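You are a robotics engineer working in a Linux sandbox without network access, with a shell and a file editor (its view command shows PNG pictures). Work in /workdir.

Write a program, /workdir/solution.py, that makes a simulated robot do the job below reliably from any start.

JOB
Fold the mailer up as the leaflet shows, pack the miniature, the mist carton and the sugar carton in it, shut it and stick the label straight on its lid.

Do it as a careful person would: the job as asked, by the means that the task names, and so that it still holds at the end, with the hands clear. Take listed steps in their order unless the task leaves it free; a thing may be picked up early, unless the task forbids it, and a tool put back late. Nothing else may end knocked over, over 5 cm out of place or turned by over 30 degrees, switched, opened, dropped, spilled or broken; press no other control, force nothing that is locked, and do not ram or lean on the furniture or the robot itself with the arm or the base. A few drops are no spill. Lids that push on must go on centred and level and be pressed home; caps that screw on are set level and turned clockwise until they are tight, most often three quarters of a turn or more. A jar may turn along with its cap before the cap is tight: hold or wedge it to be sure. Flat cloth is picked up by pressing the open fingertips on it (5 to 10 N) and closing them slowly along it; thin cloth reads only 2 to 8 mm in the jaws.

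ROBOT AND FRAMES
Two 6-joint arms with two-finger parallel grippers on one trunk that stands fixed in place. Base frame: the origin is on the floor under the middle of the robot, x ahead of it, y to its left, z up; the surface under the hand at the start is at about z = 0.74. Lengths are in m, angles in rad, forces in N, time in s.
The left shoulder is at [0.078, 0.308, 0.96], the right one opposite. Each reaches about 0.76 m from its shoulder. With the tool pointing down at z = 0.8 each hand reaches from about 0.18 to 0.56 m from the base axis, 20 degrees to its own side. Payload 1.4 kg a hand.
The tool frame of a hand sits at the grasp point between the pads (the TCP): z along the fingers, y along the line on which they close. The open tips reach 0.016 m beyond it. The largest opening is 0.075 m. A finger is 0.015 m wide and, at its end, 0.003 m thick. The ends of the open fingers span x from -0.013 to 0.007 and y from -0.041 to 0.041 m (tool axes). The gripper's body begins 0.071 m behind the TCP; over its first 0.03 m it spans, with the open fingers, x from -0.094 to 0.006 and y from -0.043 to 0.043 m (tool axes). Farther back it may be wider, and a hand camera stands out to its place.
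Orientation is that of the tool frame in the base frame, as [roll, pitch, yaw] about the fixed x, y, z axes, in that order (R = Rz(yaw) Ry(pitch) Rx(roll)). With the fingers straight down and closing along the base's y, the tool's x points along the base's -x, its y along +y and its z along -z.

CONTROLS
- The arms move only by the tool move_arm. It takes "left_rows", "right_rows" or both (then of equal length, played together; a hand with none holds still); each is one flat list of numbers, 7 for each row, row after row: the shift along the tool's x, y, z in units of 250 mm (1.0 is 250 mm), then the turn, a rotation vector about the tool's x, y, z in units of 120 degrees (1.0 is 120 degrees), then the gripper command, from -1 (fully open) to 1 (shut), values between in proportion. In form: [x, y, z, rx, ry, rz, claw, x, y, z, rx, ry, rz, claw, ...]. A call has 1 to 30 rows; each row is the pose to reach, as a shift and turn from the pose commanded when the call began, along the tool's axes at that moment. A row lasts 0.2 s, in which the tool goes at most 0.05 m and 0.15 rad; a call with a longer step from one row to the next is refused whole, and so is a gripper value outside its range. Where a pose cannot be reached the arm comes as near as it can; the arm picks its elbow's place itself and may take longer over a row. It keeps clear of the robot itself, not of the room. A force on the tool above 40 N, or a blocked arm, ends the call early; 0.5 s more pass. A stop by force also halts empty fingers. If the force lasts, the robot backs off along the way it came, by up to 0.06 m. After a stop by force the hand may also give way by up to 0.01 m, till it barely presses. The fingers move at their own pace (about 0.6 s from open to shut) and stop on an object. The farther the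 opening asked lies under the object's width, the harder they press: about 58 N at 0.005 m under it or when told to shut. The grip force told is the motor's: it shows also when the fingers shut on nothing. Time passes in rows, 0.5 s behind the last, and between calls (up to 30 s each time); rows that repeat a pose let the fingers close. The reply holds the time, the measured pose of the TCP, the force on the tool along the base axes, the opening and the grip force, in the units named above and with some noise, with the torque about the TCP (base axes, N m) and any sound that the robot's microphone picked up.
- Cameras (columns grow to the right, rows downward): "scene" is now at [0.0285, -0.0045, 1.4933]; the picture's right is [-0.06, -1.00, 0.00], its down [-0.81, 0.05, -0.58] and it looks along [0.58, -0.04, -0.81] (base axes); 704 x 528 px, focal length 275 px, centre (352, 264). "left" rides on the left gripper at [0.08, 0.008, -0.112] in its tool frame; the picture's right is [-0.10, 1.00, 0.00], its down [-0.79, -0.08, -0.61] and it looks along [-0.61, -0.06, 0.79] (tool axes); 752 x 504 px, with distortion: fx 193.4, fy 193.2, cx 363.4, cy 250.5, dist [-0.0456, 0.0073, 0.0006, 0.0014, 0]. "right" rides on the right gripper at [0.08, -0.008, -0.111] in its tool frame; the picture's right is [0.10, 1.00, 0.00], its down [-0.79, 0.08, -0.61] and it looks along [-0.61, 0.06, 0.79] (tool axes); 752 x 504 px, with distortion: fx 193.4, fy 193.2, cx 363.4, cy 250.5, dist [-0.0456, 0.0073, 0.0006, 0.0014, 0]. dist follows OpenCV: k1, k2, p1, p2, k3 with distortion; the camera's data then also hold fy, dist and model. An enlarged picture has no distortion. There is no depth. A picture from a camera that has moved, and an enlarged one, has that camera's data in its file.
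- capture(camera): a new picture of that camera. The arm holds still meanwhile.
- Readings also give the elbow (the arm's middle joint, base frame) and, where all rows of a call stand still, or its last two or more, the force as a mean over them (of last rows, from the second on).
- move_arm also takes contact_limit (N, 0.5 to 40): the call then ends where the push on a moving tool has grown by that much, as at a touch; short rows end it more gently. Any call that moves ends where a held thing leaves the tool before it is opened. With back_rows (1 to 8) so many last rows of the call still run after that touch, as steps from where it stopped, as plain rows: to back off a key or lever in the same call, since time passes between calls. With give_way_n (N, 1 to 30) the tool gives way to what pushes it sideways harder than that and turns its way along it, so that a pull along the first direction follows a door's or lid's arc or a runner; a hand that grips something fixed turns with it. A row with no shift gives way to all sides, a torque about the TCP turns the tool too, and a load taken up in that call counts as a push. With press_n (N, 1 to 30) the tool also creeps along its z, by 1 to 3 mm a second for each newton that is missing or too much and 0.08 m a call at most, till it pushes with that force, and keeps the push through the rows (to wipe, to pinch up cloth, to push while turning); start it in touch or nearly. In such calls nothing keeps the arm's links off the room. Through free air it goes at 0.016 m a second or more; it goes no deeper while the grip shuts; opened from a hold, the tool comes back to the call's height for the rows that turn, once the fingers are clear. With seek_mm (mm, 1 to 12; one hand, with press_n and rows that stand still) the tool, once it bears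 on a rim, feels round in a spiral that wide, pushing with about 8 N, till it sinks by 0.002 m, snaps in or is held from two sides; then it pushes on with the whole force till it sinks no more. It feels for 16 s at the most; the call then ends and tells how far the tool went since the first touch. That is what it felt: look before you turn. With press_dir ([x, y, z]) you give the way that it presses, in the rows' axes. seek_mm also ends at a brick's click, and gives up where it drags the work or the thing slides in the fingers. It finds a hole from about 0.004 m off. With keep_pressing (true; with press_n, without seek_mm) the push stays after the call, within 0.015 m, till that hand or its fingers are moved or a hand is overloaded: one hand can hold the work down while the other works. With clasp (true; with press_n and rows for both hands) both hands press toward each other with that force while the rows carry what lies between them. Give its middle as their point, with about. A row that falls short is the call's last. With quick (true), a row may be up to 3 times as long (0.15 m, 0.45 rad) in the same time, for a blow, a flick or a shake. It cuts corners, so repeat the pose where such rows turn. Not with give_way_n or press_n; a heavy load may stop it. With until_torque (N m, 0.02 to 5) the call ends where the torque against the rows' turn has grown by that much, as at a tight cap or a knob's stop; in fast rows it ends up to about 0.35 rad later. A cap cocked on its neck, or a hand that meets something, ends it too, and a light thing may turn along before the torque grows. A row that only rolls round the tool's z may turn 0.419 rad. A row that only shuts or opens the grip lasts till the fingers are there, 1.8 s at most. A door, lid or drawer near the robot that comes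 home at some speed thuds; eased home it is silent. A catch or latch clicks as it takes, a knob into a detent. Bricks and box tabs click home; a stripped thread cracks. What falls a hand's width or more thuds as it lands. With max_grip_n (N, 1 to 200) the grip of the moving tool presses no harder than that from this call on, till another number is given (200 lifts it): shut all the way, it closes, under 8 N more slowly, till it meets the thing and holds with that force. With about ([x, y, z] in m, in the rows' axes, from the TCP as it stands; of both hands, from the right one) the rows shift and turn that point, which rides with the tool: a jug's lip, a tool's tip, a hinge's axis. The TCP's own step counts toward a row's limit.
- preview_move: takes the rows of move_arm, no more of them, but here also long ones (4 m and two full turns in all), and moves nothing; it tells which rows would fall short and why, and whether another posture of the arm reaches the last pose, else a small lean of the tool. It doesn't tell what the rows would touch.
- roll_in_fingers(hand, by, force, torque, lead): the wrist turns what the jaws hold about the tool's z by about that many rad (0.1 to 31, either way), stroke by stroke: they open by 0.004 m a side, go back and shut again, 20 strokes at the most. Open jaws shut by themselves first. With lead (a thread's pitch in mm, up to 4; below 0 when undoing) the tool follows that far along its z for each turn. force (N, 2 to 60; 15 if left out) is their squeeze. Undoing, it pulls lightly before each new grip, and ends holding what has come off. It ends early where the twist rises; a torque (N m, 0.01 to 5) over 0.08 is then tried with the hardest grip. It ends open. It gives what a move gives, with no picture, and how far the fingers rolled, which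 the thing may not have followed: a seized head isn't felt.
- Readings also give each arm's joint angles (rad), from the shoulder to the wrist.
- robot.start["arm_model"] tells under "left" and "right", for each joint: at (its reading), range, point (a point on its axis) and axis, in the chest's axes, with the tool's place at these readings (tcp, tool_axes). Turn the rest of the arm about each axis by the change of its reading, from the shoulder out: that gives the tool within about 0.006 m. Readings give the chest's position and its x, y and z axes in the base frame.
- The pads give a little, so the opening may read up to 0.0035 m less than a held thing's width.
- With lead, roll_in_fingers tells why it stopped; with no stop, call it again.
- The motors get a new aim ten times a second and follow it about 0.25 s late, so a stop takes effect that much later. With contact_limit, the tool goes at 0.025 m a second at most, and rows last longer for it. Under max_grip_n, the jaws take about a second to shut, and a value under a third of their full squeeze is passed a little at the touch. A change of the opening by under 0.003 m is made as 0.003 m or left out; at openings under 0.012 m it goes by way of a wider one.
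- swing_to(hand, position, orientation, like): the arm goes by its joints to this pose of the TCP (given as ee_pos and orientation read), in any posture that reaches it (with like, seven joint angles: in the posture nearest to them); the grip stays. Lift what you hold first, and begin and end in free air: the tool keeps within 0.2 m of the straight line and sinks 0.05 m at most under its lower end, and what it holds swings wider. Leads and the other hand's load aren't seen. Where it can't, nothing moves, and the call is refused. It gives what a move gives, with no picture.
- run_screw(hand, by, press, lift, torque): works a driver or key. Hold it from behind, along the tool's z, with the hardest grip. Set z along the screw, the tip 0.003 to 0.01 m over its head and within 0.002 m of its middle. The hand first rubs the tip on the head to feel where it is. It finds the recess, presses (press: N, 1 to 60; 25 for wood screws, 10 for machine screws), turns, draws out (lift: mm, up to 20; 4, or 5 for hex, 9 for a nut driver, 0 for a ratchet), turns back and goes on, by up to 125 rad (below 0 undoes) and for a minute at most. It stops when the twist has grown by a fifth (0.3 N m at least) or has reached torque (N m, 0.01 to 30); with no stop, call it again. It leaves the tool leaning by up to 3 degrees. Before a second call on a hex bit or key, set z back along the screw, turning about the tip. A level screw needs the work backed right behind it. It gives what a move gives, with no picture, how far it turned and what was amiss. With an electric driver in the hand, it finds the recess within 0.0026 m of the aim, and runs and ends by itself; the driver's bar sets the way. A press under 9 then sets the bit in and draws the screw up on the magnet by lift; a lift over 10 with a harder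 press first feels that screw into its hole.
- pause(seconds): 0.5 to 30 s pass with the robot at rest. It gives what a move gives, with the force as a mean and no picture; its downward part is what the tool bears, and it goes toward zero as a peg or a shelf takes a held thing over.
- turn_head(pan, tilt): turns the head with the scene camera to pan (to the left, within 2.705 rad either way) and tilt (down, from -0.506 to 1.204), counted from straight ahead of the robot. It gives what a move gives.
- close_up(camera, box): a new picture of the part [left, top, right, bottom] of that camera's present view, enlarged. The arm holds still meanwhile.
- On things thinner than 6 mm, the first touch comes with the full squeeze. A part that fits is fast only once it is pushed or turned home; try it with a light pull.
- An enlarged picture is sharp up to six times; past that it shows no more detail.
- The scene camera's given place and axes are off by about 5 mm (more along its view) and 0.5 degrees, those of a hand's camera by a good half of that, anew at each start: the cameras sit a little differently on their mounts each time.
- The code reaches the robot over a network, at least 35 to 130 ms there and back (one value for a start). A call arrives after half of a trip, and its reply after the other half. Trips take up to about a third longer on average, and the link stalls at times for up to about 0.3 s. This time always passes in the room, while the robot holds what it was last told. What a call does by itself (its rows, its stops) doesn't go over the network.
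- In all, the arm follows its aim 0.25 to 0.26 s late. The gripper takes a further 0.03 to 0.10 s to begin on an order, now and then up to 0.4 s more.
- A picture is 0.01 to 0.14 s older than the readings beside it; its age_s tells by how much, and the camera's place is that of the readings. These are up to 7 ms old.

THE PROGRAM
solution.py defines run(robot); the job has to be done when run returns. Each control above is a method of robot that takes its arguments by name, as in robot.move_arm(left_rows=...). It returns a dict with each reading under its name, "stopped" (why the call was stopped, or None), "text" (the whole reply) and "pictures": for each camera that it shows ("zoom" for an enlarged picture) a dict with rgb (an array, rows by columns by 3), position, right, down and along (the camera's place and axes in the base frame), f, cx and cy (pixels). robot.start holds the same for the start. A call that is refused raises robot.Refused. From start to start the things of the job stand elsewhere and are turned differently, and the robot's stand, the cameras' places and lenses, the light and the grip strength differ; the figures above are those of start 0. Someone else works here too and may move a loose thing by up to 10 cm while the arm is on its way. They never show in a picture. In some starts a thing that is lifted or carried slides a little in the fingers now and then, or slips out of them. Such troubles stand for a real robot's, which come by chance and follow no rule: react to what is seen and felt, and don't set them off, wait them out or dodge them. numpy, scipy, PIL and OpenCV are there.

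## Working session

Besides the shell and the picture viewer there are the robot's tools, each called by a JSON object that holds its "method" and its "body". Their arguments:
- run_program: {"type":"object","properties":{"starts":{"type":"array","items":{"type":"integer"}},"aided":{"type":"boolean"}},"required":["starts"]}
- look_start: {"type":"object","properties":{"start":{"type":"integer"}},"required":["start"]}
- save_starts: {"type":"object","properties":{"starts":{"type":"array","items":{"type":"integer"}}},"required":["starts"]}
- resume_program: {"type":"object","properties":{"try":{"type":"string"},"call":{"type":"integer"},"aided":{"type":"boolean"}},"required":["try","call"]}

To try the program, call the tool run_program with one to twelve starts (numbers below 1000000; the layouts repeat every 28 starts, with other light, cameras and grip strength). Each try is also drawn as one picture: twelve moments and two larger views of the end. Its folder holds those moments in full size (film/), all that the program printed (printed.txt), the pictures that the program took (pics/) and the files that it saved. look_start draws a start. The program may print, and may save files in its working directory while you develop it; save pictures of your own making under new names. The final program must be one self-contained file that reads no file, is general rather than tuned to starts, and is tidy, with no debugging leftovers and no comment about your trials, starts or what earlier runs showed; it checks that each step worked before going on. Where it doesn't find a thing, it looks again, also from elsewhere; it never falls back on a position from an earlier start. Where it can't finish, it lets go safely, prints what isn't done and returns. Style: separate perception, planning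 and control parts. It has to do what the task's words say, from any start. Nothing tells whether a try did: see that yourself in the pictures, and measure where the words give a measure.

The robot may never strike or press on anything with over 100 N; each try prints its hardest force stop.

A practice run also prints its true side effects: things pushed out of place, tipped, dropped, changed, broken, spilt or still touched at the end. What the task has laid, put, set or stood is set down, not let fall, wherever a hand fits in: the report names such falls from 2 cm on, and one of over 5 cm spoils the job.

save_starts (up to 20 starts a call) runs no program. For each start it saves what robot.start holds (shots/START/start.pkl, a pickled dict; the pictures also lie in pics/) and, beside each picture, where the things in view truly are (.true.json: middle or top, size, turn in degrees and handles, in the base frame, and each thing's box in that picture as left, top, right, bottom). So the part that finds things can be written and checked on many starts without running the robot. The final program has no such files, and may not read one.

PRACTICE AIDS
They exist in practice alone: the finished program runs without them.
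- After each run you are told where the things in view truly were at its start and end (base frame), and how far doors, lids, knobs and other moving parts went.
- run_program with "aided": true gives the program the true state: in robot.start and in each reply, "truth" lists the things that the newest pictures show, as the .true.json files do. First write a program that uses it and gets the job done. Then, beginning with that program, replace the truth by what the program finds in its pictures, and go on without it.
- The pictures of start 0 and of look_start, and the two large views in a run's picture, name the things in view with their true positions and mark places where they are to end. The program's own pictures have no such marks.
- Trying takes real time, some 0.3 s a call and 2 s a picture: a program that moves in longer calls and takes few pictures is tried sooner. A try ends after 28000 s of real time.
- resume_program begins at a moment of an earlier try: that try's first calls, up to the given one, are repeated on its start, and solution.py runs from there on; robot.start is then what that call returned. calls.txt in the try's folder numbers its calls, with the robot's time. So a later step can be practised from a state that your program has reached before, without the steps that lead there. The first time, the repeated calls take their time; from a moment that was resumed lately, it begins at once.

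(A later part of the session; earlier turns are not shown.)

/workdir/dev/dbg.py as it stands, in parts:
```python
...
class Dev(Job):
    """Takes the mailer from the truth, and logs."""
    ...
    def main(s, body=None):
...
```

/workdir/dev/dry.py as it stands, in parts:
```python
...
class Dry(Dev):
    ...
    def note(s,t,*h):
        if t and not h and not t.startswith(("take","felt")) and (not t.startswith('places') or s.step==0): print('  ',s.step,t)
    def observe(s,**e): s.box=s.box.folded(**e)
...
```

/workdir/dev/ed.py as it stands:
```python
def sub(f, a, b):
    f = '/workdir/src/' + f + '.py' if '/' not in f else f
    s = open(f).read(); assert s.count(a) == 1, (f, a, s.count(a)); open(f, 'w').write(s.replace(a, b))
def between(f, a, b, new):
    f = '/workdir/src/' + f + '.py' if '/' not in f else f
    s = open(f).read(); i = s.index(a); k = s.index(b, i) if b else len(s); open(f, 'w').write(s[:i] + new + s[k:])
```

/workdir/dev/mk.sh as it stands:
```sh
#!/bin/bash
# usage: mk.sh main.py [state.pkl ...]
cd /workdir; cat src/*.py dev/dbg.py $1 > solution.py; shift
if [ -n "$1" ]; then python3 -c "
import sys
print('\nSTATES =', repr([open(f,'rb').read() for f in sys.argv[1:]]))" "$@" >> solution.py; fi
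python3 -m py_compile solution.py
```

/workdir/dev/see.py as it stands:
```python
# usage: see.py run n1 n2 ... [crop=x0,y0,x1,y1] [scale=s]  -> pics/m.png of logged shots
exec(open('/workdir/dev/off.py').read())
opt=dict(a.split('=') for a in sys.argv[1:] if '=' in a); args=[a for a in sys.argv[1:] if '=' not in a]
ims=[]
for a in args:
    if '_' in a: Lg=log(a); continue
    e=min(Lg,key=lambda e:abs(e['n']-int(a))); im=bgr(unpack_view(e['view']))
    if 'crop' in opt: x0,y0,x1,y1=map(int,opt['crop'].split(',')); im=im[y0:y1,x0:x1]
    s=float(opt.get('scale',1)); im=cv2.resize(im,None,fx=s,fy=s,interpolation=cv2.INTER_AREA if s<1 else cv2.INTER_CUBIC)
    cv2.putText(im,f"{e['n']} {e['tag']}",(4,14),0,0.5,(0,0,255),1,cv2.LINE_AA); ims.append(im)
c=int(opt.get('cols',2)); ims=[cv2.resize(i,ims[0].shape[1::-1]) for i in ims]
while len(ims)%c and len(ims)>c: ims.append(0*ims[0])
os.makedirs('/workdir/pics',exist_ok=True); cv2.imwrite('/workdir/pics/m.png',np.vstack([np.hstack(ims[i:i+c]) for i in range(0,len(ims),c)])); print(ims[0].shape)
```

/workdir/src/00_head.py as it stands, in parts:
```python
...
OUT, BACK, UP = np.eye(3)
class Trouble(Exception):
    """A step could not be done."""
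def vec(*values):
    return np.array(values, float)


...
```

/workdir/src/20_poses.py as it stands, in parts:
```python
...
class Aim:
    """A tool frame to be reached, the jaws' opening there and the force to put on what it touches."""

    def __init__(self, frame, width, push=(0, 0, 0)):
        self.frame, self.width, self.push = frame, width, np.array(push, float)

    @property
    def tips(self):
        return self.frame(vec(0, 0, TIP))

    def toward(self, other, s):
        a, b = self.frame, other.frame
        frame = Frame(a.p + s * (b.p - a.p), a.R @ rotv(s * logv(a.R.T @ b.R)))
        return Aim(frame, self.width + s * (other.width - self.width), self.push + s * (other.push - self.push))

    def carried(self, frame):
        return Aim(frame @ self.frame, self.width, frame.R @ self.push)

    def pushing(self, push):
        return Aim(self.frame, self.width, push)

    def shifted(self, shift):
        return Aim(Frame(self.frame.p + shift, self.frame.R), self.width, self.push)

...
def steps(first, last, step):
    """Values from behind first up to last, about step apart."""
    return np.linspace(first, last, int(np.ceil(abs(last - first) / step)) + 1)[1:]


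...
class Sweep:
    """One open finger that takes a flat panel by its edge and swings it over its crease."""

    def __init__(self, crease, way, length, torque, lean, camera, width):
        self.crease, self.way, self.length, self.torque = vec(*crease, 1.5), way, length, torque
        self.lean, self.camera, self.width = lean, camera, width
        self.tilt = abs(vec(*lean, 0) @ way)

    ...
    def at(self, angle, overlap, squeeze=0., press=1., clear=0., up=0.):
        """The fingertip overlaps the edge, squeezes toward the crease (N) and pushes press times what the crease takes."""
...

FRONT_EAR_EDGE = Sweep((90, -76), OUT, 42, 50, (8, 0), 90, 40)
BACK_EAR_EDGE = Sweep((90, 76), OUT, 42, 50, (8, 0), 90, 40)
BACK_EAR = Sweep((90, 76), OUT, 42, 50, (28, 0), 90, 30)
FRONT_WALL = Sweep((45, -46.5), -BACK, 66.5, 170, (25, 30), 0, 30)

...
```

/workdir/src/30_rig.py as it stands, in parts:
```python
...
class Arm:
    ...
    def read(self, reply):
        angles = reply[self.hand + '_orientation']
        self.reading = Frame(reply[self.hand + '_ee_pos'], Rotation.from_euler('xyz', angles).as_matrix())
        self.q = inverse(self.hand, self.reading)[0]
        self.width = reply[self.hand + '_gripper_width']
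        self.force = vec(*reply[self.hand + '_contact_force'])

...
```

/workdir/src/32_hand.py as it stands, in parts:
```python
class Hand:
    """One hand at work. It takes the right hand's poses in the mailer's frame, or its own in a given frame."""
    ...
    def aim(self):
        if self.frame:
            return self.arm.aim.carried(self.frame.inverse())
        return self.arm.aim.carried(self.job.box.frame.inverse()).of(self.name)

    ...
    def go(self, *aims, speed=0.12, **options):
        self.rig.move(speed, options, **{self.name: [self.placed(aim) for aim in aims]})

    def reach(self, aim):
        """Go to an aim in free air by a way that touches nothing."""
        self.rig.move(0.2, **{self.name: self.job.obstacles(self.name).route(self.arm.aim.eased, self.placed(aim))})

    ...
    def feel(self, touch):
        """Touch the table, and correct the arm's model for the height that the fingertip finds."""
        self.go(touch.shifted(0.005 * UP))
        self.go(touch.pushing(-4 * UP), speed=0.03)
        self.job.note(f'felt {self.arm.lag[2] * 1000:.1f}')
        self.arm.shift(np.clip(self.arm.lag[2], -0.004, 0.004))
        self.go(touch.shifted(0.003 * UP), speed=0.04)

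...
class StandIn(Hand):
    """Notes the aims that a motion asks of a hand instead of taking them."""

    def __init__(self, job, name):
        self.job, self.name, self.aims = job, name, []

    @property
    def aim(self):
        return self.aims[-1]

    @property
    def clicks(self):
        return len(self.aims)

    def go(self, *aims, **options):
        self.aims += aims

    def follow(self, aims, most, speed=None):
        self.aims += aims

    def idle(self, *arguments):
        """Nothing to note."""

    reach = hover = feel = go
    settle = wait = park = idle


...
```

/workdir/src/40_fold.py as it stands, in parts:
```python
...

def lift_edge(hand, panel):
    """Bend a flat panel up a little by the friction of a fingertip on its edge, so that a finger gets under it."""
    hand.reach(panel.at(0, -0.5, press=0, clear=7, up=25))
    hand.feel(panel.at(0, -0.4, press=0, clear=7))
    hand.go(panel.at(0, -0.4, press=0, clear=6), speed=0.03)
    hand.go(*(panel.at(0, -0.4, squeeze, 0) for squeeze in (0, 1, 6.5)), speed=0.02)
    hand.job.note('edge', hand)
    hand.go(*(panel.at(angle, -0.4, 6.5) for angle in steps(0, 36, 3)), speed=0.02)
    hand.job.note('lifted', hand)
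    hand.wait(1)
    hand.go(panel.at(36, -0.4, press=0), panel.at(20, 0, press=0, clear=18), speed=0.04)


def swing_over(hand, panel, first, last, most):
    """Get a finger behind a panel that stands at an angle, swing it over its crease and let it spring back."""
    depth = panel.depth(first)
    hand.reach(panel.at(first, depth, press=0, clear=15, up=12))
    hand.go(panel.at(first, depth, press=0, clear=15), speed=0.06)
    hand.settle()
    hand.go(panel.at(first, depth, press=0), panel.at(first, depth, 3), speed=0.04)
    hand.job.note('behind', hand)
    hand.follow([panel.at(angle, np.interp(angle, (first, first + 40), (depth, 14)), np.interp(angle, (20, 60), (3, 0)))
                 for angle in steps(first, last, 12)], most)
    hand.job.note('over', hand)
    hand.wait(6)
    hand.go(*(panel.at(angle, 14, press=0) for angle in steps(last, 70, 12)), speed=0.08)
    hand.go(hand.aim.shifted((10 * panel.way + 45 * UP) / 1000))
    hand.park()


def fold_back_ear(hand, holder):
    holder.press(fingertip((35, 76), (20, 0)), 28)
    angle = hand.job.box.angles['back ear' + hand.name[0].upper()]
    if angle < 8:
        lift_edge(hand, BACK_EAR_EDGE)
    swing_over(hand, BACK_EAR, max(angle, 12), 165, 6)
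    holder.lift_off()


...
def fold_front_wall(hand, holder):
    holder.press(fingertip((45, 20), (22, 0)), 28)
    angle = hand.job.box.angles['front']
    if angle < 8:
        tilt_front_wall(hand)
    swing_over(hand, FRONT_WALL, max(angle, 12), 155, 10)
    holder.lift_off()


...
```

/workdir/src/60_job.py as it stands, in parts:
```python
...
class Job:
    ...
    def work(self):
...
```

{"method": "run_program", "body": {"starts": [0,2,4,6,11,12,15,16], "aided": true}}

```text
start 0: the program ran to its end; ended at 577 s after 527 calls; force stops 0; side effects: none; picture: runs/069_start0/film.png
truly, at the start (base frame, m): mailer middle [0.472, -0.188, 0.741], turned -115.0 degrees; miniature middle [0.372, 0.128, 0.75], turned 23.0 degrees; mailer inside top [0.476, -0.19, 0.743], turned -115.0 degrees; mist carton middle [0.47, 0.213, 0.748], turned -78.0 degrees; sugar carton middle [0.559, 0.101, 0.748], turned -76.0 degrees; label middle [0.55, -0.471, 0.815], turned -84.0 degrees; mailer right front ear middle [0.354, -0.254, 0.741], turned to -0.0 degrees (shut 90.0, open 0.0); mailer right outer wall middle [0.418, -0.303, 0.741], turned to -0.0 degrees (shut 90.0, open 0.0); mailer right wall top middle [0.402, -0.336, 0.741], turned to -0.0 degrees (shut 90.0, open 0.0); mailer right inner wall middle [0.387, -0.368, 0.741], turned to -0.0 degrees (shut 90.0, open 0.0); mailer front wall middle [0.4, -0.154, 0.741], turned to 0.0 degrees (shut 90.0, open 0.0); mailer right back ear middle [0.496, -0.321, 0.741], turned to 0.0 degrees (shut 90.0, open 0.0); mailer back wall middle [0.544, -0.222, 0.741], turned to -0.0 degrees (shut 90.0, open 0.0); mailer right lid wing middle [0.569, -0.351, 0.741], turned to 0.0 degrees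 (shut 90.0, open 0.0); mailer left front ear middle [0.448, -0.055, 0.741], turned to -0.0 degrees (shut 90.0, open 0.0); mailer lid middle [0.615, -0.256, 0.741], turned to -0.0 degrees (shut 90.0, open 0.0)
truly, at the end (base frame, m): mailer middle [0.408, -0.091, 0.742], turned -83.0 degrees; miniature middle [0.351, 0.332, 0.75], turned 31.0 degrees; mailer inside top [0.412, -0.091, 0.743], turned -83.0 degrees; mist carton middle [0.499, 0.239, 0.748], turned -90.0 degrees; sugar carton middle [0.568, 0.365, 0.748], turned -91.0 degrees; label middle [0.55, -0.471, 0.815], turned -84.0 degrees; mailer right inner wall middle [0.434, -0.289, 0.742], turned to 0.0 degrees (shut 90.0, open 0.0); mailer right wall top middle [0.429, -0.254, 0.742], turned to -0.0 degrees (shut 90.0, open 0.0); label feeder middle [0.6, -0.466, 0.777], turned -84.0 degrees; mailer right front ear middle [0.392, -0.183, 0.774], turned to 91.6 degrees (shut 90.0, open 0.0); mailer right outer wall middle [0.424, -0.217, 0.742], turned to 0.0 degrees (shut 90.0, open 0.0)
truly, parts that move: mailer right front ear turns from 90 (shut) to 0 (open) degrees: -0 at the start, -31.3 to 154 on the way, 91.6 at the end; mailer right outer wall turns from 90 (shut) to 0 (open) degrees: -0 at the start, -0 to 1.7 on the way, 0 at the end; mailer right wall top turns from 90 (shut) to 0 (open) degrees: -0 at the start, -0 to 0.2 on the way, -0 at the end; mailer right inner wall turns from 90 (shut) to 0 (open) degrees: -0 at the start, -0 to 0.1 on the way, 0 at the end; mailer front wall turns from 90 (shut) to 0 (open) degrees: 0 at the start, 0 to 147.9 on the way, 87.9 at the end; mailer right back ear turns from 90 (shut) to 0 (open) degrees: 0 at the start, 0 to 168.4 on the way,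 99.6 at the end; mailer back wall turns from 90 (shut) to 0 (open) degrees: -0 at the start, -0 to 0.2 on the way, -0 at the end; mailer right lid wing turns from 90 (shut) to 0 (open) degrees: 0 at the start, 0 to 1.4 on the way, 1.3 at the end
END: enough
last state 527 t 576.8

start 2: the program ran to its end; ended at 539 s after 452 calls; force stops 0; side effects: none; picture: runs/069_start2/film.png
truly, at the start (base frame, m): mailer middle [0.399, -0.023, 0.741], turned -119.0 degrees; miniature middle [0.423, 0.415, 0.75], turned -161.0 degrees; mailer inside top [0.402, -0.025, 0.743], turned -119.0 degrees; mist carton middle [0.423, 0.266, 0.748], turned -130.0 degrees; sugar carton middle [0.566, 0.301, 0.748], turned -48.0 degrees; label middle [0.473, -0.344, 0.815], turned -83.0 degrees; mailer right outer wall middle [0.336, -0.134, 0.741], turned to -0.0 degrees (shut 90.0, open 0.0); mailer right front ear middle [0.276, -0.081, 0.741], turned to -0.0 degrees (shut 90.0, open 0.0); mailer right wall top middle [0.318, -0.166, 0.741], turned to -0.0 degrees (shut 90.0, open 0.0); mailer right inner wall middle [0.3, -0.197, 0.741], turned to -0.0 degrees (shut 90.0, open 0.0); mailer front wall middle [0.329, 0.016, 0.741], turned to 0.0 degrees (shut 90.0, open 0.0); mailer right back ear middle [0.413, -0.158, 0.741], turned to 0.0 degrees (shut 90.0, open 0.0); mailer back wall middle [0.469, -0.063, 0.741], turned to -0.0 degrees (shut 90.0, open 0.0); mailer right lid wing middle [0.483, -0.193, 0.741], turned to 0.0 degrees (shut 90.0, open 0.0); mailer left front ear middle [0.385, 0.111, 0.741], turned to -0.0 degrees (shut 90.0, open 0.0); mailer lid middle [0.537, -0.101, 0.741], turned to -0.0 degrees (shut 90.0, open 0.0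)
truly, at the end (base frame, m): mailer middle [0.403, -0.042, 0.742], turned -81.0 degrees; miniature middle [0.423, 0.415, 0.75], turned -161.0 degrees; mailer inside top [0.407, -0.042, 0.743], turned -81.0 degrees; mist carton middle [0.422, 0.305, 0.748], turned -150.0 degrees; sugar carton middle [0.566, 0.301, 0.748], turned -48.0 degrees; label middle [0.473, -0.344, 0.815], turned -83.0 degrees; label feeder middle [0.523, -0.339, 0.777], turned -83.0 degrees; mailer right inner wall middle [0.435, -0.24, 0.742], turned to 0.1 degrees (shut 90.0, open 0.0)
truly, parts that move: mailer right outer wall turns from 90 (shut) to 0 (open) degrees: -0 at the start, -0 to 1.7 on the way, 0 at the end; mailer right front ear turns from 90 (shut) to 0 (open) degrees: -0 at the start, -28.7 to 154.8 on the way, 91.1 at the end; mailer right wall top turns from 90 (shut) to 0 (open) degrees: -0 at the start, -0.1 to 0.3 on the way, -0.1 at the end; mailer right inner wall turns from 90 (shut) to 0 (open) degrees: -0 at the start, -0 to 0.1 on the way, 0.1 at the end; mailer front wall turns from 90 (shut) to 0 (open) degrees: 0 at the start, 0 to 147.3 on the way, 87.5 at the end; mailer right back ear turns from 90 (shut) to 0 (open) degrees: 0 at the start, 0 to 166.1 on the way, 98.3 at the end; mailer back wall turns from 90 (shut) to 0 (open) degrees: -0 at the start, -0 to -0 on the way, -0 at the end; mailer right lid wing turns from 90 (shut) to 0 (open) degrees: 0 at the start, 0 to 1.4 on the way, 1.3 at the end
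END: enough
last state 452 t 538.6

start 4: the program ran to its end; ended at 547 s after 451 calls; force stops 0; side effects: none; picture: runs/069_start4/film.png
truly, at the start (base frame, m): mailer middle [0.42, -0.05, 0.741], turned -95.0 degrees; miniature middle [0.465, 0.323, 0.75], turned -29.0 degrees; mailer inside top [0.424, -0.051, 0.743], turned -95.0 degrees; mist carton middle [0.565, 0.154, 0.748], turned 82.0 degrees; sugar carton middle [0.587, 0.311, 0.748], turned 28.0 degrees; label middle [0.551, -0.352, 0.815], turned -90.0 degrees; mailer right front ear middle [0.332, -0.153, 0.741], turned to -0.0 degrees (shut 90.0, open 0.0); mailer front wall middle [0.341, -0.043, 0.741], turned to -0.0 degrees (shut 90.0, open 0.0); mailer right outer wall middle [0.409, -0.177, 0.741], turned to -0.0 degrees (shut 90.0, open 0.0); mailer right wall top middle [0.406, -0.213, 0.741], turned to -0.0 degrees (shut 90.0, open 0.0); mailer right inner wall middle [0.402, -0.249, 0.741], turned to -0.0 degrees (shut 90.0, open 0.0); mailer right back ear middle [0.489, -0.167, 0.741], turned to 0.0 degrees (shut 90.0, open 0.0); mailer left front ear middle [0.352, 0.067, 0.741], turned to -0.0 degrees (shut 90.0, open 0.0); mailer back wall middle [0.5, -0.058, 0.741], turned to -0.0 degrees (shut 90.0, open 0.0); mailer left outer wall middle [0.432, 0.076, 0.741], turned to -0.0 degrees (shut 90.0, open 0.0); mailer right lid wing middle [0.568, -0.17, 0.741], turned to 0.0 degrees (shut 90.0, open 0.0)
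truly, at the end (base frame, m): mailer middle [0.418, -0.076, 0.742], turned -81.0 degrees; miniature middle [0.465, 0.323, 0.75], turned -29.0 degrees; mailer inside top [0.422, -0.075, 0.743], turned -81.0 degrees; mist carton middle [0.352, 0.294, 0.748], turned 90.0 degrees; sugar carton middle [0.587, 0.311, 0.748], turned 28.0 degrees; label middle [0.551, -0.352, 0.815], turned -90.0 degrees; mailer right inner wall middle [0.449, -0.273, 0.741], turned to 0.0 degrees (shut 90.0, open 0.0); mailer right wall top middle [0.444, -0.237, 0.742], turned to -0.0 degrees (shut 90.0, open 0.0); mailer right front ear middle [0.405, -0.168, 0.774], turned to 91.3 degrees (shut 90.0, open 0.0)
truly, parts that move: mailer right front ear turns from 90 (shut) to 0 (open) degrees: -0 at the start, -32.4 to 153.5 on the way, 91.3 at the end; mailer front wall turns from 90 (shut) to 0 (open) degrees: -0 at the start, -0 to 148.1 on the way, 88.1 at the end; mailer right outer wall turns from 90 (shut) to 0 (open) degrees: -0 at the start, -0 to 2 on the way, 0 at the end; mailer right wall top turns from 90 (shut) to 0 (open) degrees: -0 at the start, -0.1 to 0.2 on the way, -0 at the end; mailer right inner wall turns from 90 (shut) to 0 (open) degrees: -0 at the start, -0 to 0.1 on the way, 0 at the end; mailer right back ear turns from 90 (shut) to 0 (open) degrees: 0 at the start, 0 to 161.3 on the way, 95.5 at the end; mailer left front ear turns from 90 (shut) to 0 (open) degrees: -0 at the start, -32.4 to 152.4 on the way, 90.7 at the end; mailer back wall turns from 90 (shut) to 0 (open) degrees: -0 at the start, -0 to -0 on the way, -0 at the end
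END: enough
last state 451 t 546.9

start 6: the program ran to its end; ended at 464 s after 395 calls; force stops 0; side effects: none; picture: runs/069_start6/film.png
truly, at the start (base frame, m): mailer middle [0.391, 0.004, 0.741], turned -79.0 degrees; miniature middle [0.311, 0.311, 0.75], turned 66.0 degrees; mailer inside top [0.394, 0.005, 0.743], turned -79.0 degrees; mist carton middle [0.449, 0.299, 0.748], turned 33.0 degrees; sugar carton middle [0.46, 0.407, 0.748], turned -5.0 degrees; label middle [0.321, -0.308, 0.815], turned -105.0 degrees; mailer front wall middle [0.312, -0.011, 0.741], turned to 0.0 degrees (shut 90.0, open 0.0); mailer right front ear middle [0.335, -0.119, 0.741], turned to -0.0 degrees (shut 90.0, open 0.0); mailer left front ear middle [0.293, 0.097, 0.741], turned to -0.0 degrees (shut 90.0, open 0.0); mailer right outer wall middle [0.415, -0.121, 0.741], turned to -0.0 degrees (shut 90.0, open 0.0); mailer left outer wall middle [0.366, 0.129, 0.741], turned to -0.0 degrees (shut 90.0, open 0.0); mailer right wall top middle [0.422, -0.157, 0.741], turned to -0.0 degrees (shut 90.0, open 0.0); mailer left inner wall middle [0.352, 0.2, 0.741], turned to -0.0 degrees (shut 90.0, open 0.0); mailer back wall middle [0.469, 0.019, 0.741], turned to -0.0 degrees (shut 90.0, open 0.0); mailer left wall top middle [0.359, 0.165, 0.741], turned to -0.0 degrees (shut 90.0, open 0.0); mailer right back ear middle [0.489, -0.089, 0.741], turned to 0.0 degrees (shut 90.0, open 0.0)
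truly, at the end (base frame, m): mailer middle [0.418, -0.009, 0.742], turned -89.0 degrees; miniature middle [0.311, 0.311, 0.75], turned 66.0 degrees; mailer inside top [0.422, -0.009, 0.743], turned -89.0 degrees; mist carton middle [0.449, 0.299, 0.748], turned 33.0 degrees; sugar carton middle [0.46, 0.407, 0.748], turned -5.0 degrees; label middle [0.321, -0.308, 0.815], turned -105.0 degrees; label feeder middle [0.369, -0.321, 0.777], turned -105.0 degrees; mailer left inner wall middle [0.414, 0.191, 0.742], turned to 0.2 degrees (shut 90.0, open 0.0)
truly, parts that move: mailer front wall turns from 90 (shut) to 0 (open) degrees: 0 at the start, 0 to 146.1 on the way, 86.5 at the end; mailer right front ear turns from 90 (shut) to 0 (open) degrees: -0 at the start, -26.6 to 153.5 on the way, 91.4 at the end; mailer left front ear turns from 90 (shut) to 0 (open) degrees: -0 at the start, -26.7 to 154.3 on the way, 91.8 at the end; mailer right outer wall turns from 90 (shut) to 0 (open) degrees: -0 at the start, -0.1 to 1.5 on the way, -0 at the end; mailer left outer wall turns from 90 (shut) to 0 (open) degrees: -0 at the start, -5.7 to 0.3 on the way, -0 at the end; mailer right wall top turns from 90 (shut) to 0 (open) degrees: -0 at the start, -0.1 to 0.2 on the way, 0.2 at the end; mailer left inner wall turns from 90 (shut) to 0 (open) degrees: -0 at the start, -0 to 2.2 on the way, 0.2 at the end; mailer back wall turns from 90 (shut) to 0 (open) degrees: -0 at the start, -0 to -0 on the way, -0 at the end
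END: enough
last state 395 t 463.4

start 11: the program ran to its end; ended at 647 s after 547 calls; force stops 0; side effects: none; picture: runs/069_start11/film.png
truly, at the start (base frame, m): mailer middle [0.357, -0.059, 0.741], turned 57.0 degrees; miniature middle [0.247, 0.242, 0.75], turned 112.0 degrees; mailer inside top [0.354, -0.057, 0.743], turned 57.0 degrees; mist carton middle [0.348, 0.162, 0.748], turned -57.0 degrees; sugar carton middle [0.371, 0.279, 0.748], turned -129.0 degrees; label middle [0.27, -0.424, 0.815], turned -57.0 degrees; mailer right lid wing middle [0.283, 0.116, 0.741], turned to 0.0 degrees (shut 90.0, open 0.0); mailer right back ear middle [0.352, 0.076, 0.741], turned to 0.0 degrees (shut 90.0, open 0.0); mailer lid middle [0.224, 0.027, 0.741], turned to -0.0 degrees (shut 90.0, open 0.0); mailer right outer wall middle [0.426, 0.047, 0.741], turned to -0.0 degrees (shut 90.0, open 0.0); mailer right wall top middle [0.447, 0.078, 0.741], turned to -0.0 degrees (shut 90.0, open 0.0); mailer back wall middle [0.29, -0.015, 0.741], turned to -0.0 degrees (shut 90.0, open 0.0); mailer tuck flap middle [0.162, 0.068, 0.741], turned to -0.0 degrees (shut 90.0, open 0.0); mailer right inner wall middle [0.466, 0.108, 0.741], turned to -0.0 degrees (shut 90.0, open 0.0); mailer left back ear middle [0.231, -0.109, 0.741], turned to 0.0 degrees (shut 90.0, open 0.0); mailer left outer wall middle [0.288, -0.166, 0.741], turned to -0.0 degrees (shut 90.0, open 0.0)
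truly, at the end (base frame, m): mailer middle [0.4, -0.11, 0.742], turned -84.0 degrees; miniature middle [0.247, 0.242, 0.75], turned 112.0 degrees; mailer inside top [0.404, -0.11, 0.743], turned -84.0 degrees; mist carton middle [0.275, 0.363, 0.748], turned -60.0 degrees; sugar carton middle [0.371, 0.279, 0.748], turned -129.0 degrees; label middle [0.27, -0.424, 0.815], turned -57.0 degrees; label feeder middle [0.312, -0.396, 0.777], turned -57.0 degrees; mailer right inner wall middle [0.42, -0.309, 0.741], turned to 0.1 degrees (shut 90.0, open 0.0); mailer right wall top middle [0.416, -0.273, 0.742], turned to -0.1 degrees (shut 90.0, open 0.0); mailer right front ear middle [0.381, -0.202, 0.774], turned to 91.4 degrees (shut 90.0, open 0.0); mailer right outer wall middle [0.413, -0.236, 0.742], turned to 0.0 degrees (shut 90.0, open 0.0)
truly, parts that move: mailer right lid wing turns from 90 (shut) to 0 (open) degrees: 0 at the start, -0.5 to 1.3 on the way, 1.3 at the end; mailer right back ear turns from 90 (shut) to 0 (open) degrees: 0 at the start, 0 to 159.5 on the way, 94 at the end; mailer lid turns from 90 (shut) to 0 (open) degrees: -0 at the start, -0 to 0.2 on the way, 0 at the end; mailer right outer wall turns from 90 (shut) to 0 (open) degrees: -0 at the start, -0 to 1.6 on the way, 0 at the end; mailer right wall top turns from 90 (shut) to 0 (open) degrees: -0 at the start, -0.1 to 0.2 on the way, -0.1 at the end; mailer back wall turns from 90 (shut) to 0 (open) degrees: -0 at the start, -0 to 0.2 on the way, -0 at the end; mailer tuck flap turns from 90 (shut) to 0 (open) degrees: -0 at the start, -0 to -0 on the way, 0 at the end; mailer right inner wall turns from 90 (shut) to 0 (open) degrees: -0 at the start, -0 to 0.1 on the way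, 0.1 at the end
END: enough
last state 547 t 646.6

start 12: the program ran to its end; ended at 438 s after 413 calls; force stops 1, the hardest at 40 N; side effects: none; picture: runs/069_start12/film.png
truly, at the start (base frame, m): mailer middle [0.431, -0.013, 0.741], turned -156.0 degrees; miniature middle [0.331, 0.285, 0.75], turned 52.0 degrees; mailer inside top [0.432, -0.017, 0.743], turned -156.0 degrees; mist carton middle [0.57, 0.229, 0.748], turned -79.0 degrees; sugar carton middle [0.447, 0.347, 0.748], turned 77.0 degrees; label middle [0.321, -0.432, 0.815], turned -67.0 degrees; mailer right outer wall middle [0.315, -0.064, 0.741], turned to -0.0 degrees (shut 90.0, open 0.0); mailer right wall top middle [0.281, -0.079, 0.741], turned to -0.0 degrees (shut 90.0, open 0.0); mailer right back ear middle [0.362, -0.129, 0.741], turned to 0.0 degrees (shut 90.0, open 0.0); mailer right inner wall middle [0.248, -0.094, 0.741], turned to -0.0 degrees (shut 90.0, open 0.0); mailer right front ear middle [0.298, 0.014, 0.741], turned to -0.0 degrees (shut 90.0, open 0.0); mailer right lid wing middle [0.397, -0.2, 0.741], turned to 0.0 degrees (shut 90.0, open 0.0); mailer back wall middle [0.463, -0.087, 0.741], turned to -0.0 degrees (shut 90.0, open 0.0); mailer front wall middle [0.399, 0.06, 0.741], turned to -0.0 degrees (shut 90.0, open 0.0); mailer lid middle [0.495, -0.158, 0.741], turned to -0.0 degrees (shut 90.0, open 0.0); mailer tuck flap middle [0.525, -0.227, 0.741], turned to -0.0 degrees (shut 90.0, open 0.0)
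truly, at the end (base frame, m): mailer middle [0.479, -0.047, 0.742], turned -110.0 degrees; miniature middle [0.331, 0.285, 0.75], turned 52.0 degrees; mailer inside top [0.483, -0.048, 0.743], turned -110.0 degrees; mist carton middle [0.579, 0.312, 0.748], turned -60.0 degrees; sugar carton middle [0.447, 0.347, 0.748], turned 77.0 degrees; label middle [0.321, -0.432, 0.815], turned -67.0 degrees; label feeder middle [0.367, -0.412, 0.777], turned -67.0 degrees; mailer right inner wall middle [0.409, -0.234, 0.742], turned to 0.0 degrees (shut 90.0, open 0.0)
truly, parts that move: mailer right outer wall turns from 90 (shut) to 0 (open) degrees: -0 at the start, -0 to 1.6 on the way, 0 at the end; mailer right wall top turns from 90 (shut) to 0 (open) degrees: -0 at the start, -0.1 to -0 on the way, -0 at the end; mailer right back ear turns from 90 (shut) to 0 (open) degrees: 0 at the start, 0 to 1.5 on the way, 1.3 at the end; mailer right inner wall turns from 90 (shut) to 0 (open) degrees: -0 at the start, -0 to 0.1 on the way, 0 at the end; mailer right front ear turns from 90 (shut) to 0 (open) degrees: -0 at the start, -0.1 to -0 on the way, -0.1 at the end; mailer right lid wing turns from 90 (shut) to 0 (open) degrees: 0 at the start, 0 to 1.3 on the way, 1.3 at the end; mailer back wall turns from 90 (shut) to 0 (open) degrees: -0 at the start, -0 to -0 on the way, 0 at the end; mailer front wall turns from 90 (shut) to 0 (open) degrees: -0 at the start, -0 to 116.7 on the way, 61.9 at the end
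END: the front wall is not done
last state 413 t 438.4

start 15: the program ran to its end; ended at 464 s after 412 calls; force stops 0; side effects: none; picture: runs/069_start15/film.png
truly, at the start (base frame, m): mailer middle [0.467, -0.038, 0.741], turned -80.0 degrees; miniature middle [0.458, 0.294, 0.75], turned -175.0 degrees; mailer inside top [0.471, -0.037, 0.743], turned -80.0 degrees; mist carton middle [0.582, 0.298, 0.748], turned 65.0 degrees; sugar carton middle [0.638, 0.41, 0.748], turned -8.0 degrees; label middle [0.384, -0.379, 0.815], turned -93.0 degrees; label feeder middle [0.434, -0.382, 0.777], turned -93.0 degrees; mailer right inner wall middle [0.502, -0.235, 0.741], turned to -0.0 degrees (shut 90.0, open 0.0); mailer right wall top middle [0.495, -0.199, 0.741], turned to -0.0 degrees (shut 90.0, open 0.0); mailer right front ear middle [0.409, -0.16, 0.741], turned to -0.0 degrees (shut 90.0, open 0.0); mailer right outer wall middle [0.489, -0.163, 0.741], turned to -0.0 degrees (shut 90.0, open 0.0)
truly, at the end (base frame, m): mailer middle [0.415, -0.06, 0.742], turned -83.0 degrees; miniature middle [0.458, 0.294, 0.75], turned -175.0 degrees; mailer inside top [0.419, -0.059, 0.743], turned -83.0 degrees; mist carton middle [0.582, 0.298, 0.748], turned 65.0 degrees; sugar carton middle [0.638, 0.41, 0.748], turned -8.0 degrees; label middle [0.384, -0.379, 0.815], turned -93.0 degrees; label feeder middle [0.434, -0.382, 0.777], turned -93.0 degrees; mailer right inner wall middle [0.438, -0.258, 0.741], turned to 0.0 degrees (shut 90.0, open 0.0); mailer right wall top middle [0.434, -0.222, 0.742], turned to -0.0 degrees (shut 90.0, open 0.0)
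truly, parts that move: mailer right inner wall turns from 90 (shut) to 0 (open) degrees: -0 at the start, -0 to 0.1 on the way, 0 at the end; mailer right wall top turns from 90 (shut) to 0 (open) degrees: -0 at the start, -0.1 to 0.2 on the way, -0 at the end; mailer right front ear turns from 90 (shut) to 0 (open) degrees: -0 at the start, -23.6 to 153.3 on the way, 91.2 at the end; mailer right outer wall turns from 90 (shut) to 0 (open) degrees: -0 at the start, -0 to 1.8 on the way, 0 at the end; mailer left front ear turns from 90 (shut) to 0 (open) degrees: -0 at the start, -23.8 to 151.2 on the way, 89.6 at the end; mailer left outer wall turns from 90 (shut) to 0 (open) degrees: -0 at the start, -6.4 to 0.4 on the way, -0 at the end; mailer left wall top turns from 90 (shut) to 0 (open) degrees: -0 at the start, -0.2 to 4.2 on the way, 0.6 at the end; mailer front wall turns from 90 (shut) to 0 (open) degrees: 0 at the start, 0 to 145 on the way, 85.8 at the end
END: enough
last state 412 t 464.0

start 16: the program ran to its end; ended at 501 s after 448 calls; force stops 0; side effects: none; picture: runs/069_start16/film.png
truly, at the start (base frame, m): mailer middle [0.246, -0.065, 0.741], turned -89.0 degrees; miniature middle [0.422, 0.177, 0.75], turned -100.0 degrees; mailer inside top [0.25, -0.065, 0.743], turned -89.0 degrees; mist carton middle [0.47, 0.319, 0.748], turned -76.0 degrees; sugar carton middle [0.509, 0.121, 0.748], turned -7.0 degrees; label middle [0.31, -0.408, 0.815], turned -61.0 degrees; mailer right back ear middle [0.327, -0.173, 0.741], turned to 0.0 degrees (shut 90.0, open 0.0); mailer back wall middle [0.326, -0.063, 0.741], turned to -0.0 degrees (shut 90.0, open 0.0); mailer right outer wall middle [0.249,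 -0.192, 0.741], turned to -0.0 degrees (shut 90.0, open 0.0); mailer right lid wing middle [0.406, -0.167, 0.741], turned to 0.0 degrees (shut 90.0, open 0.0); mailer right wall top middle [0.25, -0.228, 0.741], turned to -0.0 degrees (shut 90.0, open 0.0); mailer lid middle [0.404, -0.061, 0.741], turned to -0.0 degrees (shut 90.0, open 0.0); mailer right front ear middle [0.17, -0.177, 0.741], turned to -0.0 degrees (shut 90.0, open 0.0); mailer right inner wall middle [0.251, -0.264, 0.741], turned to -0.0 degrees (shut 90.0, open 0.0); mailer left inner wall middle [0.241, 0.135, 0.741], turned to -0.0 degrees (shut 90.0, open 0.0); mailer front wall middle [0.166, -0.067, 0.741], turned to -0.0 degrees (shut 90.0, open 0.0)
truly, at the end (base frame, m): mailer middle [0.383, -0.063, 0.742], turned -94.0 degrees; miniature middle [0.249, 0.299, 0.75], turned -90.0 degrees; mailer inside top [0.387, -0.063, 0.743], turned -94.0 degrees; mist carton middle [0.47, 0.319, 0.748], turned -76.0 degrees; sugar carton middle [0.356, 0.373, 0.748], turned 1.0 degrees; label middle [0.31, -0.408, 0.815], turned -61.0 degrees; label feeder middle [0.354, -0.384, 0.777], turned -61.0 degrees; mailer right inner wall middle [0.37, -0.262, 0.742], turned to 0.0 degrees (shut 90.0, open 0.0); mailer right wall top middle [0.372, -0.226, 0.742], turned to 0.2 degrees (shut 90.0, open 0.0); mailer right outer wall middle [0.375, -0.189, 0.741], turned to -0.0 degrees (shut 90.0, open 0.0); mailer right front ear middle [0.35, -0.15, 0.774], turned to 91.9 degrees (shut 90.0, open 0.0)
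truly, parts that move: mailer right back ear turns from 90 (shut) to 0 (open) degrees: 0 at the start, 0 to 161.6 on the way, 95.5 at the end; mailer back wall turns from 90 (shut) to 0 (open) degrees: -0 at the start, -0 to -0 on the way, -0 at the end; mailer right outer wall turns from 90 (shut) to 0 (open) degrees: -0 at the start, -0 to 1.7 on the way, -0 at the end; mailer right lid wing turns from 90 (shut) to 0 (open) degrees: 0 at the start, 0 to 1.4 on the way, 1.3 at the end; mailer right wall top turns from 90 (shut) to 0 (open) degrees: -0 at the start, -0.1 to 0.2 on the way, 0.2 at the end; mailer lid turns from 90 (shut) to 0 (open) degrees: -0 at the start, -0 to -0 on the way, 0 at the end; mailer right front ear turns from 90 (shut) to 0 (open) degrees: -0 at the start, -33.7 to 154.5 on the way, 91.9 at the end; mailer right inner wall turns from 90 (shut) to 0 (open) degrees: -0 at the start, -0 to 0.1 on the way, 0 at the end
END: enough
last state 448 t 501.4
```

```bash
cd /workdir
sed -n '/== 0/,$p' runs/069_start12/out.txt | grep -v 'park\|places' | cut -c1-220 | tail -48; for s in 0 2 4 6 11 15 16; do echo "$s: $(grep -c slid runs/069_start$s/out.txt) slides; $(grep '^==' runs/069_start$s/out.txt | awk '{printf "%s ", $2}'); lifted $(grep lifted runs/069_start$s/out.txt | grep -o '[bf]e[LR]=[0-9]*' | tr '\n' ' ') felt $(grep felt runs/069_start$s/out.txt | awk '{printf "%s ", $3}') $(grep 'wall set' runs/069_start$s/out.txt | grep -o ' F=[0-9]*')"; done
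```

```text
== 0 the left back ear state73 t=90
#79 take mist carton lean 0 [-3.  2.  0.]
#107 aside mist carton [0.59 0.31 0.74] -60
#125 slid 15/15 to [ 0.428 -0.06 ] -90
 132 obs |-8,-5,-6
#148 slid 5/5 to [ 0.428 -0.06 ] -90
#166 felt 0.9
 173 edge L(e -3,-1,1 L -7,0,-2 w40) 
 176 lifted L(e 2,-1,-10 L -6,-1,0 w40) beL=18 
 186 behind L(e 0,1,1 L -5,0,-2 w30) beL=7 
   lag/extra  4/0.6 6/1.2 1/1.1 3/1.5 -5/1.0 -4/0.6 -2/0.5 -3/0.0 -0/0.1 -0/0.1 -2/-0.7 1/-0.4 0/-0.3 -1/-0.5
 215 over L(e 0,1,-1 L -1,-0,-3 w30) beL=165 
== 1 the front wall state229 t=260
#240 felt 0.9
 247 edge L(e -3,-1,2 L -7,-0,-2 w41) 
 250 lifted L(e -28,7,3 L -0,-0,2 w38) 
 254 ear set L(e -1,-1,0 L 0,1,1 w38) 
#260 felt -0.3
 265 under L(e 10,-0,0 L -10,0,-5 w31) 
 270 33 L(e -0,3,13 L -1,1,-1 w0) |6,-3,4
 274 wall set L(e -0,1,-0 L 1,1,1 w30) |6,-3,4
 285 behind L(e -2,-9,-0 L -4,10,-8 w31) |6,-3,4
   lag/extra  -19/-1.0 -16/-1.0 -13/-1.0 -13/-1.0 -18/-1.0 -16/-1.0 -13/-1.0 -9/-1.0 -6/-1.0 -4/-1.0 -3/-1.0 -5/-1.0
 310 over L(e 8,-4,-9 L -1,2,-2 w30) |6,-1,3
 324 obs |5,-1,2
== 1 the front wall state324 t=355
#335 felt 0.5
 342 edge L(e -3,-1,2 L -7,-0,-2 w40) 
 345 lifted L(e 1,-2,-6 L -5,0,0 w39) feL=26 
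 349 ear set L(e 0,-0,-1 L 0,1,2 w39) feL=9 
#355 felt 0.1
 360 under L(e 2,1,0 L -4,0,-2 w30) feL=12 
 365 33 L(e -0,1,4 L 1,2,3 w3) F=28 feL=36 oL=-6 iL=3 |0,1,-0 t2
 369 wall set L(e 0,-0,0 L 1,1,1 w30) F=12 feL=18 oL=0 
 380 behind L(e -2,4,7 L -3,7,-5 w30) 
#402 STOP stopped in row 2 (right hand): the force on the tool passed its limit at 40 N (the readings are from after the
the front wall: a move was stopped (stopped in row 2 (right hand): the force on the tool passed its limit at 40 N (the readings are from after the stop); the commanded pose is now the measured one)
 407 obs F=67 feL=10 |10,45,-12
END: the front wall is not done
last state 413 t 438.4
0: 3 slides; 0 1 2 3 4 ; lifted beL=24 feL=24 beR=24  felt -0.1 0.3 0.3 1.9   F=14
2: 2 slides; 0 1 2 3 4 ; lifted beL=26 feL=26 beR=28  felt 1.8 0.7 -1.2 0.7   F=14
4: 2 slides; 0 1 2 3 4 ; lifted beL=33 feL=26 beR=20  felt 1.4 0.2 1.2 1.8   F=14
6: 1 slides; 0 1 2 3 4 ; lifted beL=22 feL=28 beR=20  felt 1.5 0.5 0.3 1.5   F=15
11: 6 slides; 0 1 2 3 4 ; lifted beL=30 feL=23 beR=28  felt 2.8 0.7 -0.2 2.9   F=12
15: 2 slides; 0 1 2 3 4 ; lifted beL=24 feL=28 beR=25  felt -0.8 -0.3 1.1 2.1   F=16
16: 1 slides; 0 1 2 3 4 ; lifted beL=22 feL=6 beR=25  felt 1.9 1.5 0.9 0.0   F=13
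```

```bash
cd /workdir; cat > /tmp/e.py <<'E'
exec(open('/workdir/dev/ed.py').read())
between('40_fold', 'def lift_edge', 'def swing_over', '''def lift_edge(hand, panel):
    """Bend a flat panel up a little by the friction of a fingertip on its edge, so that a finger gets under it."""
    start = panel.at(0, -0.4, press=0, clear=7)
    for squeeze in (7., 8.5, 8.5):
        hand.reach(start.shifted(0.025 * UP))
        hand.feel(start)
        edge = [panel.at(0, -0.4, force, 0) for force in (0, 1, squeeze)]
        hand.go(start, *(aim.pushing(aim.push - 2 * UP) for aim in edge), speed=0.02)
        hand.job.note('edge', hand)
        hand.go(*(panel.at(angle, -0.4, squeeze) for angle in steps(0, 36, 3)), speed=0.02)
        hand.job.note('lifted', hand)
        slipped = np.linalg.norm(hand.arm.lag[:2]) > 0.015
        hand.go(panel.at(36, -0.4, press=0), panel.at(36, 0, press=0, clear=25), speed=0.04)
        if not slipped:
            return
        hand.job.observe()
        if hand.job.box.angles[panel.name + hand.name[0].upper()] > 6:
            return
    raise Trouble('the fingertip slips off an ear')


''')
sub('20_poses', "    def __init__(self, crease, way, length, torque, lean, camera, width):\n        self.crease,", "    def __init__(self, name, crease, way, length, torque, lean, camera, width):\n        self.name, self.crease,")
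sub('20_poses', "self.torque = vec(*crease, 1.5), way", "self.torque = name, vec(*crease, 1.5), way")
sub('20_poses', "FRONT_EAR_EDGE = Sweep(", "FRONT_EAR_EDGE = Sweep('front ear', ")
sub('20_poses', "BACK_EAR_EDGE = Sweep(", "BACK_EAR_EDGE = Sweep('back ear', ")
sub('20_poses', "BACK_EAR = Sweep(", "BACK_EAR = Sweep('back ear', ")
sub('20_poses', "FRONT_WALL = Sweep(", "FRONT_WALL = Sweep('front', ")
sub('40_fold', "(20, 0)), 28)", "(20, 0)), 25)")
sub('40_fold', "(22, 0)), 28)", "(22, 0)), 25)")
sub('32_hand', "    reach = hover = feel = go\n", "    reach = hover = feel = go\n    lag = np.zeros(3)\n")
sub('40_fold', "hand.arm.lag[:2]", "hand.lag[:2]")
sub('32_hand', '''    @property
    def clicks(self):
        return self.rig.clicks
''', '''    @property
    def clicks(self):
        return self.rig.clicks

    @property
    def lag(self):
        return self.arm.lag
''')
E
python /tmp/e.py; cat > dev/h4.py <<'E'

def run(robot):
    j = Dev(robot); j.last = 1
    def trace(hand, extra, way):
        j.note(f'{hand.aim.tips[1]*1000:.0f},{hand.aim.tips[2]*1000:.0f} lag {hand.arm.lag @ way * 1000:.0f} extra {extra:.1f} {j.R.arm.force.round()}', hand, j.R)
    j.trace = trace
    j.main()
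E
dev/mk.sh dev/h4.py runs/069_start12/state324.pkl
```

```text
(no output)
```

{"method": "resume_program", "body": {"try": "069_start12", "call": 324, "aided": true}}

```text
start 12: the program crashed; ended at 356 s after 1 calls; force stops 0; side effects: none; picture: runs/070_start12/film.png
truly, at the start (base frame, m): mailer middle [0.431, -0.013, 0.741], turned -156.0 degrees; miniature middle [0.331, 0.285, 0.75], turned 52.0 degrees; mailer inside top [0.432, -0.017, 0.743], turned -156.0 degrees; mist carton middle [0.57, 0.229, 0.748], turned -79.0 degrees; sugar carton middle [0.447, 0.347, 0.748], turned 77.0 degrees; label middle [0.321, -0.432, 0.815], turned -67.0 degrees; mailer right outer wall middle [0.315, -0.064, 0.741], turned to -0.0 degrees (shut 90.0, open 0.0); mailer right wall top middle [0.281, -0.079, 0.741], turned to -0.0 degrees (shut 90.0, open 0.0); mailer right back ear middle [0.362, -0.129, 0.741], turned to 0.0 degrees (shut 90.0, open 0.0); mailer right inner wall middle [0.248, -0.094, 0.741], turned to -0.0 degrees (shut 90.0, open 0.0); mailer right front ear middle [0.298, 0.014, 0.741], turned to -0.0 degrees (shut 90.0, open 0.0); mailer right lid wing middle [0.397, -0.2, 0.741], turned to 0.0 degrees (shut 90.0, open 0.0); mailer back wall middle [0.463, -0.087, 0.741], turned to -0.0 degrees (shut 90.0, open 0.0); mailer front wall middle [0.399, 0.06, 0.741], turned to -0.0 degrees (shut 90.0, open 0.0); mailer lid middle [0.495, -0.158, 0.741], turned to -0.0 degrees (shut 90.0, open 0.0); mailer tuck flap middle [0.525, -0.227, 0.741], turned to -0.0 degrees (shut 90.0, open 0.0)
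truly, at the end (base frame, m): mailer middle [0.415, -0.058, 0.741], turned -89.0 degrees; miniature middle [0.331, 0.285, 0.75], turned 52.0 degrees; mailer inside top [0.419, -0.058, 0.743], turned -89.0 degrees; mist carton middle [0.579, 0.312, 0.748], turned -60.0 degrees; sugar carton middle [0.447, 0.347, 0.748], turned 77.0 degrees; label middle [0.321, -0.432, 0.815], turned -67.0 degrees; label feeder middle [0.367, -0.412, 0.777], turned -67.0 degrees; mailer right inner wall middle [0.42, -0.258, 0.742], turned to 0.1 degrees (shut 90.0, open 0.0); mailer right wall top middle [0.419, -0.222, 0.742], turned to -0.1 degrees (shut 90.0, open 0.0); mailer right front ear middle [0.34, -0.17, 0.742], turned to 0.0 degrees (shut 90.0, open 0.0)
truly, parts that move: mailer right outer wall turns from 90 (shut) to 0 (open) degrees: -0 at the start, -0 to -0 on the way, 0 at the end; mailer right wall top turns from 90 (shut) to 0 (open) degrees: -0 at the start, -0.1 to -0 on the way, -0.1 at the end; mailer right back ear turns from 90 (shut) to 0 (open) degrees: 0 at the start, 0 to 0.1 on the way, 0.1 at the end; mailer right inner wall turns from 90 (shut) to 0 (open) degrees: -0 at the start, -0 to 0.1 on the way, 0.1 at the end; mailer right front ear turns from 90 (shut) to 0 (open) degrees: -0 at the start, -0 to -0 on the way, 0 at the end; mailer right lid wing turns from 90 (shut) to 0 (open) degrees: 0 at the start, 0 to 0 on the way, 0 at the end; mailer back wall turns from 90 (shut) to 0 (open) degrees: -0 at the start, -0 to -0 on the way, 0 at the end; mailer front wall turns from 90 (shut) to 0 (open) degrees: -0 at the start, -0 to -0 on the way, 0 at the end
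Traceback (most recent call last):
  File "solution.py", line 2128, in main
    (body or s.work)()
    ~~~~~~~~~~~~~~~~^^
  File "solution.py", line 2015, in work
    self.begin(k)  # DEV
    ~~~~~~~~~~^^^
  File "solution.py", line 2122, in begin
    s.keep(); print(f'== {k} {STEPS[k].name} state{s.rig.robot.n} t={s.rig.reply["t"]:.0f}')
    ~~~~~~^^
  File "solution.py", line 2087, in keep
    pickle.dump(st, open(f'state{s.rig.robot.n}.pkl', 'wb'))
    ~~~~~~~~~~~^^^^^^^^^^^^^^^^^^^^^^^^^^^^^^^^^^^^^^^^^^^^^
AttributeError: Can't get local object 'run.<locals>.trace'

Traceback (most recent call last):
  File "solution.py", line 2160, in run
    j.main()
    ~~~~~~^^
  File "solution.py", line 2131, in main
    s.keep(); print('last state', s.rig.robot.n, 't', s.rig.reply['t'])
    ~~~~~~^^
  File "solution.py", line 2087, in keep
    pickle.dump(st, open(f'state{s.rig.robot.n}.pkl', 'wb'))
    ~~~~~~~~~~~^^^^^^^^^^^^^^^^^^^^^^^^^^^^^^^^^^^^^^^^^^^^^
AttributeError: Can't get local object 'run.<locals>.trace'
```

```bash
cd /workdir; cat $(ls -d runs/* | tail -1)/out.txt | cut -c1-250
```

```text
Traceback (most recent call last):
  File "solution.py", line 2128, in main
    (body or s.work)()
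    ~~~~~~~~~~~~~~~~^^
  File "solution.py", line 2015, in work
    self.begin(k)  # DEV
    ~~~~~~~~~~^^^
  File "solution.py", line 2122, in begin
    s.keep(); print(f'== {k} {STEPS[k].name} state{s.rig.robot.n} t={s.rig.reply["t"]:.0f}')
    ~~~~~~^^
  File "solution.py", line 2087, in keep
    pickle.dump(st, open(f'state{s.rig.robot.n}.pkl', 'wb'))
    ~~~~~~~~~~~^^^^^^^^^^^^^^^^^^^^^^^^^^^^^^^^^^^^^^^^^^^^^
AttributeError: Can't get local object 'run.<locals>.trace'
```

```bash
cd /workdir; cat > dev/h4.py <<'E'

def trace(j, hand, extra, way):
    j.note(f'{hand.aim.tips[1]*1000:.0f},{hand.aim.tips[2]*1000:.0f} lag {hand.arm.lag @ way * 1000:.0f} extra {extra:.1f} {j.R.arm.force.round()}', hand, j.R)
Dev.trace = trace
def run(robot):
    j = Dev(robot); j.last = 1
    j.main()
E
dev/mk.sh dev/h4.py runs/069_start12/state324.pkl
```

```text
(no output)
```

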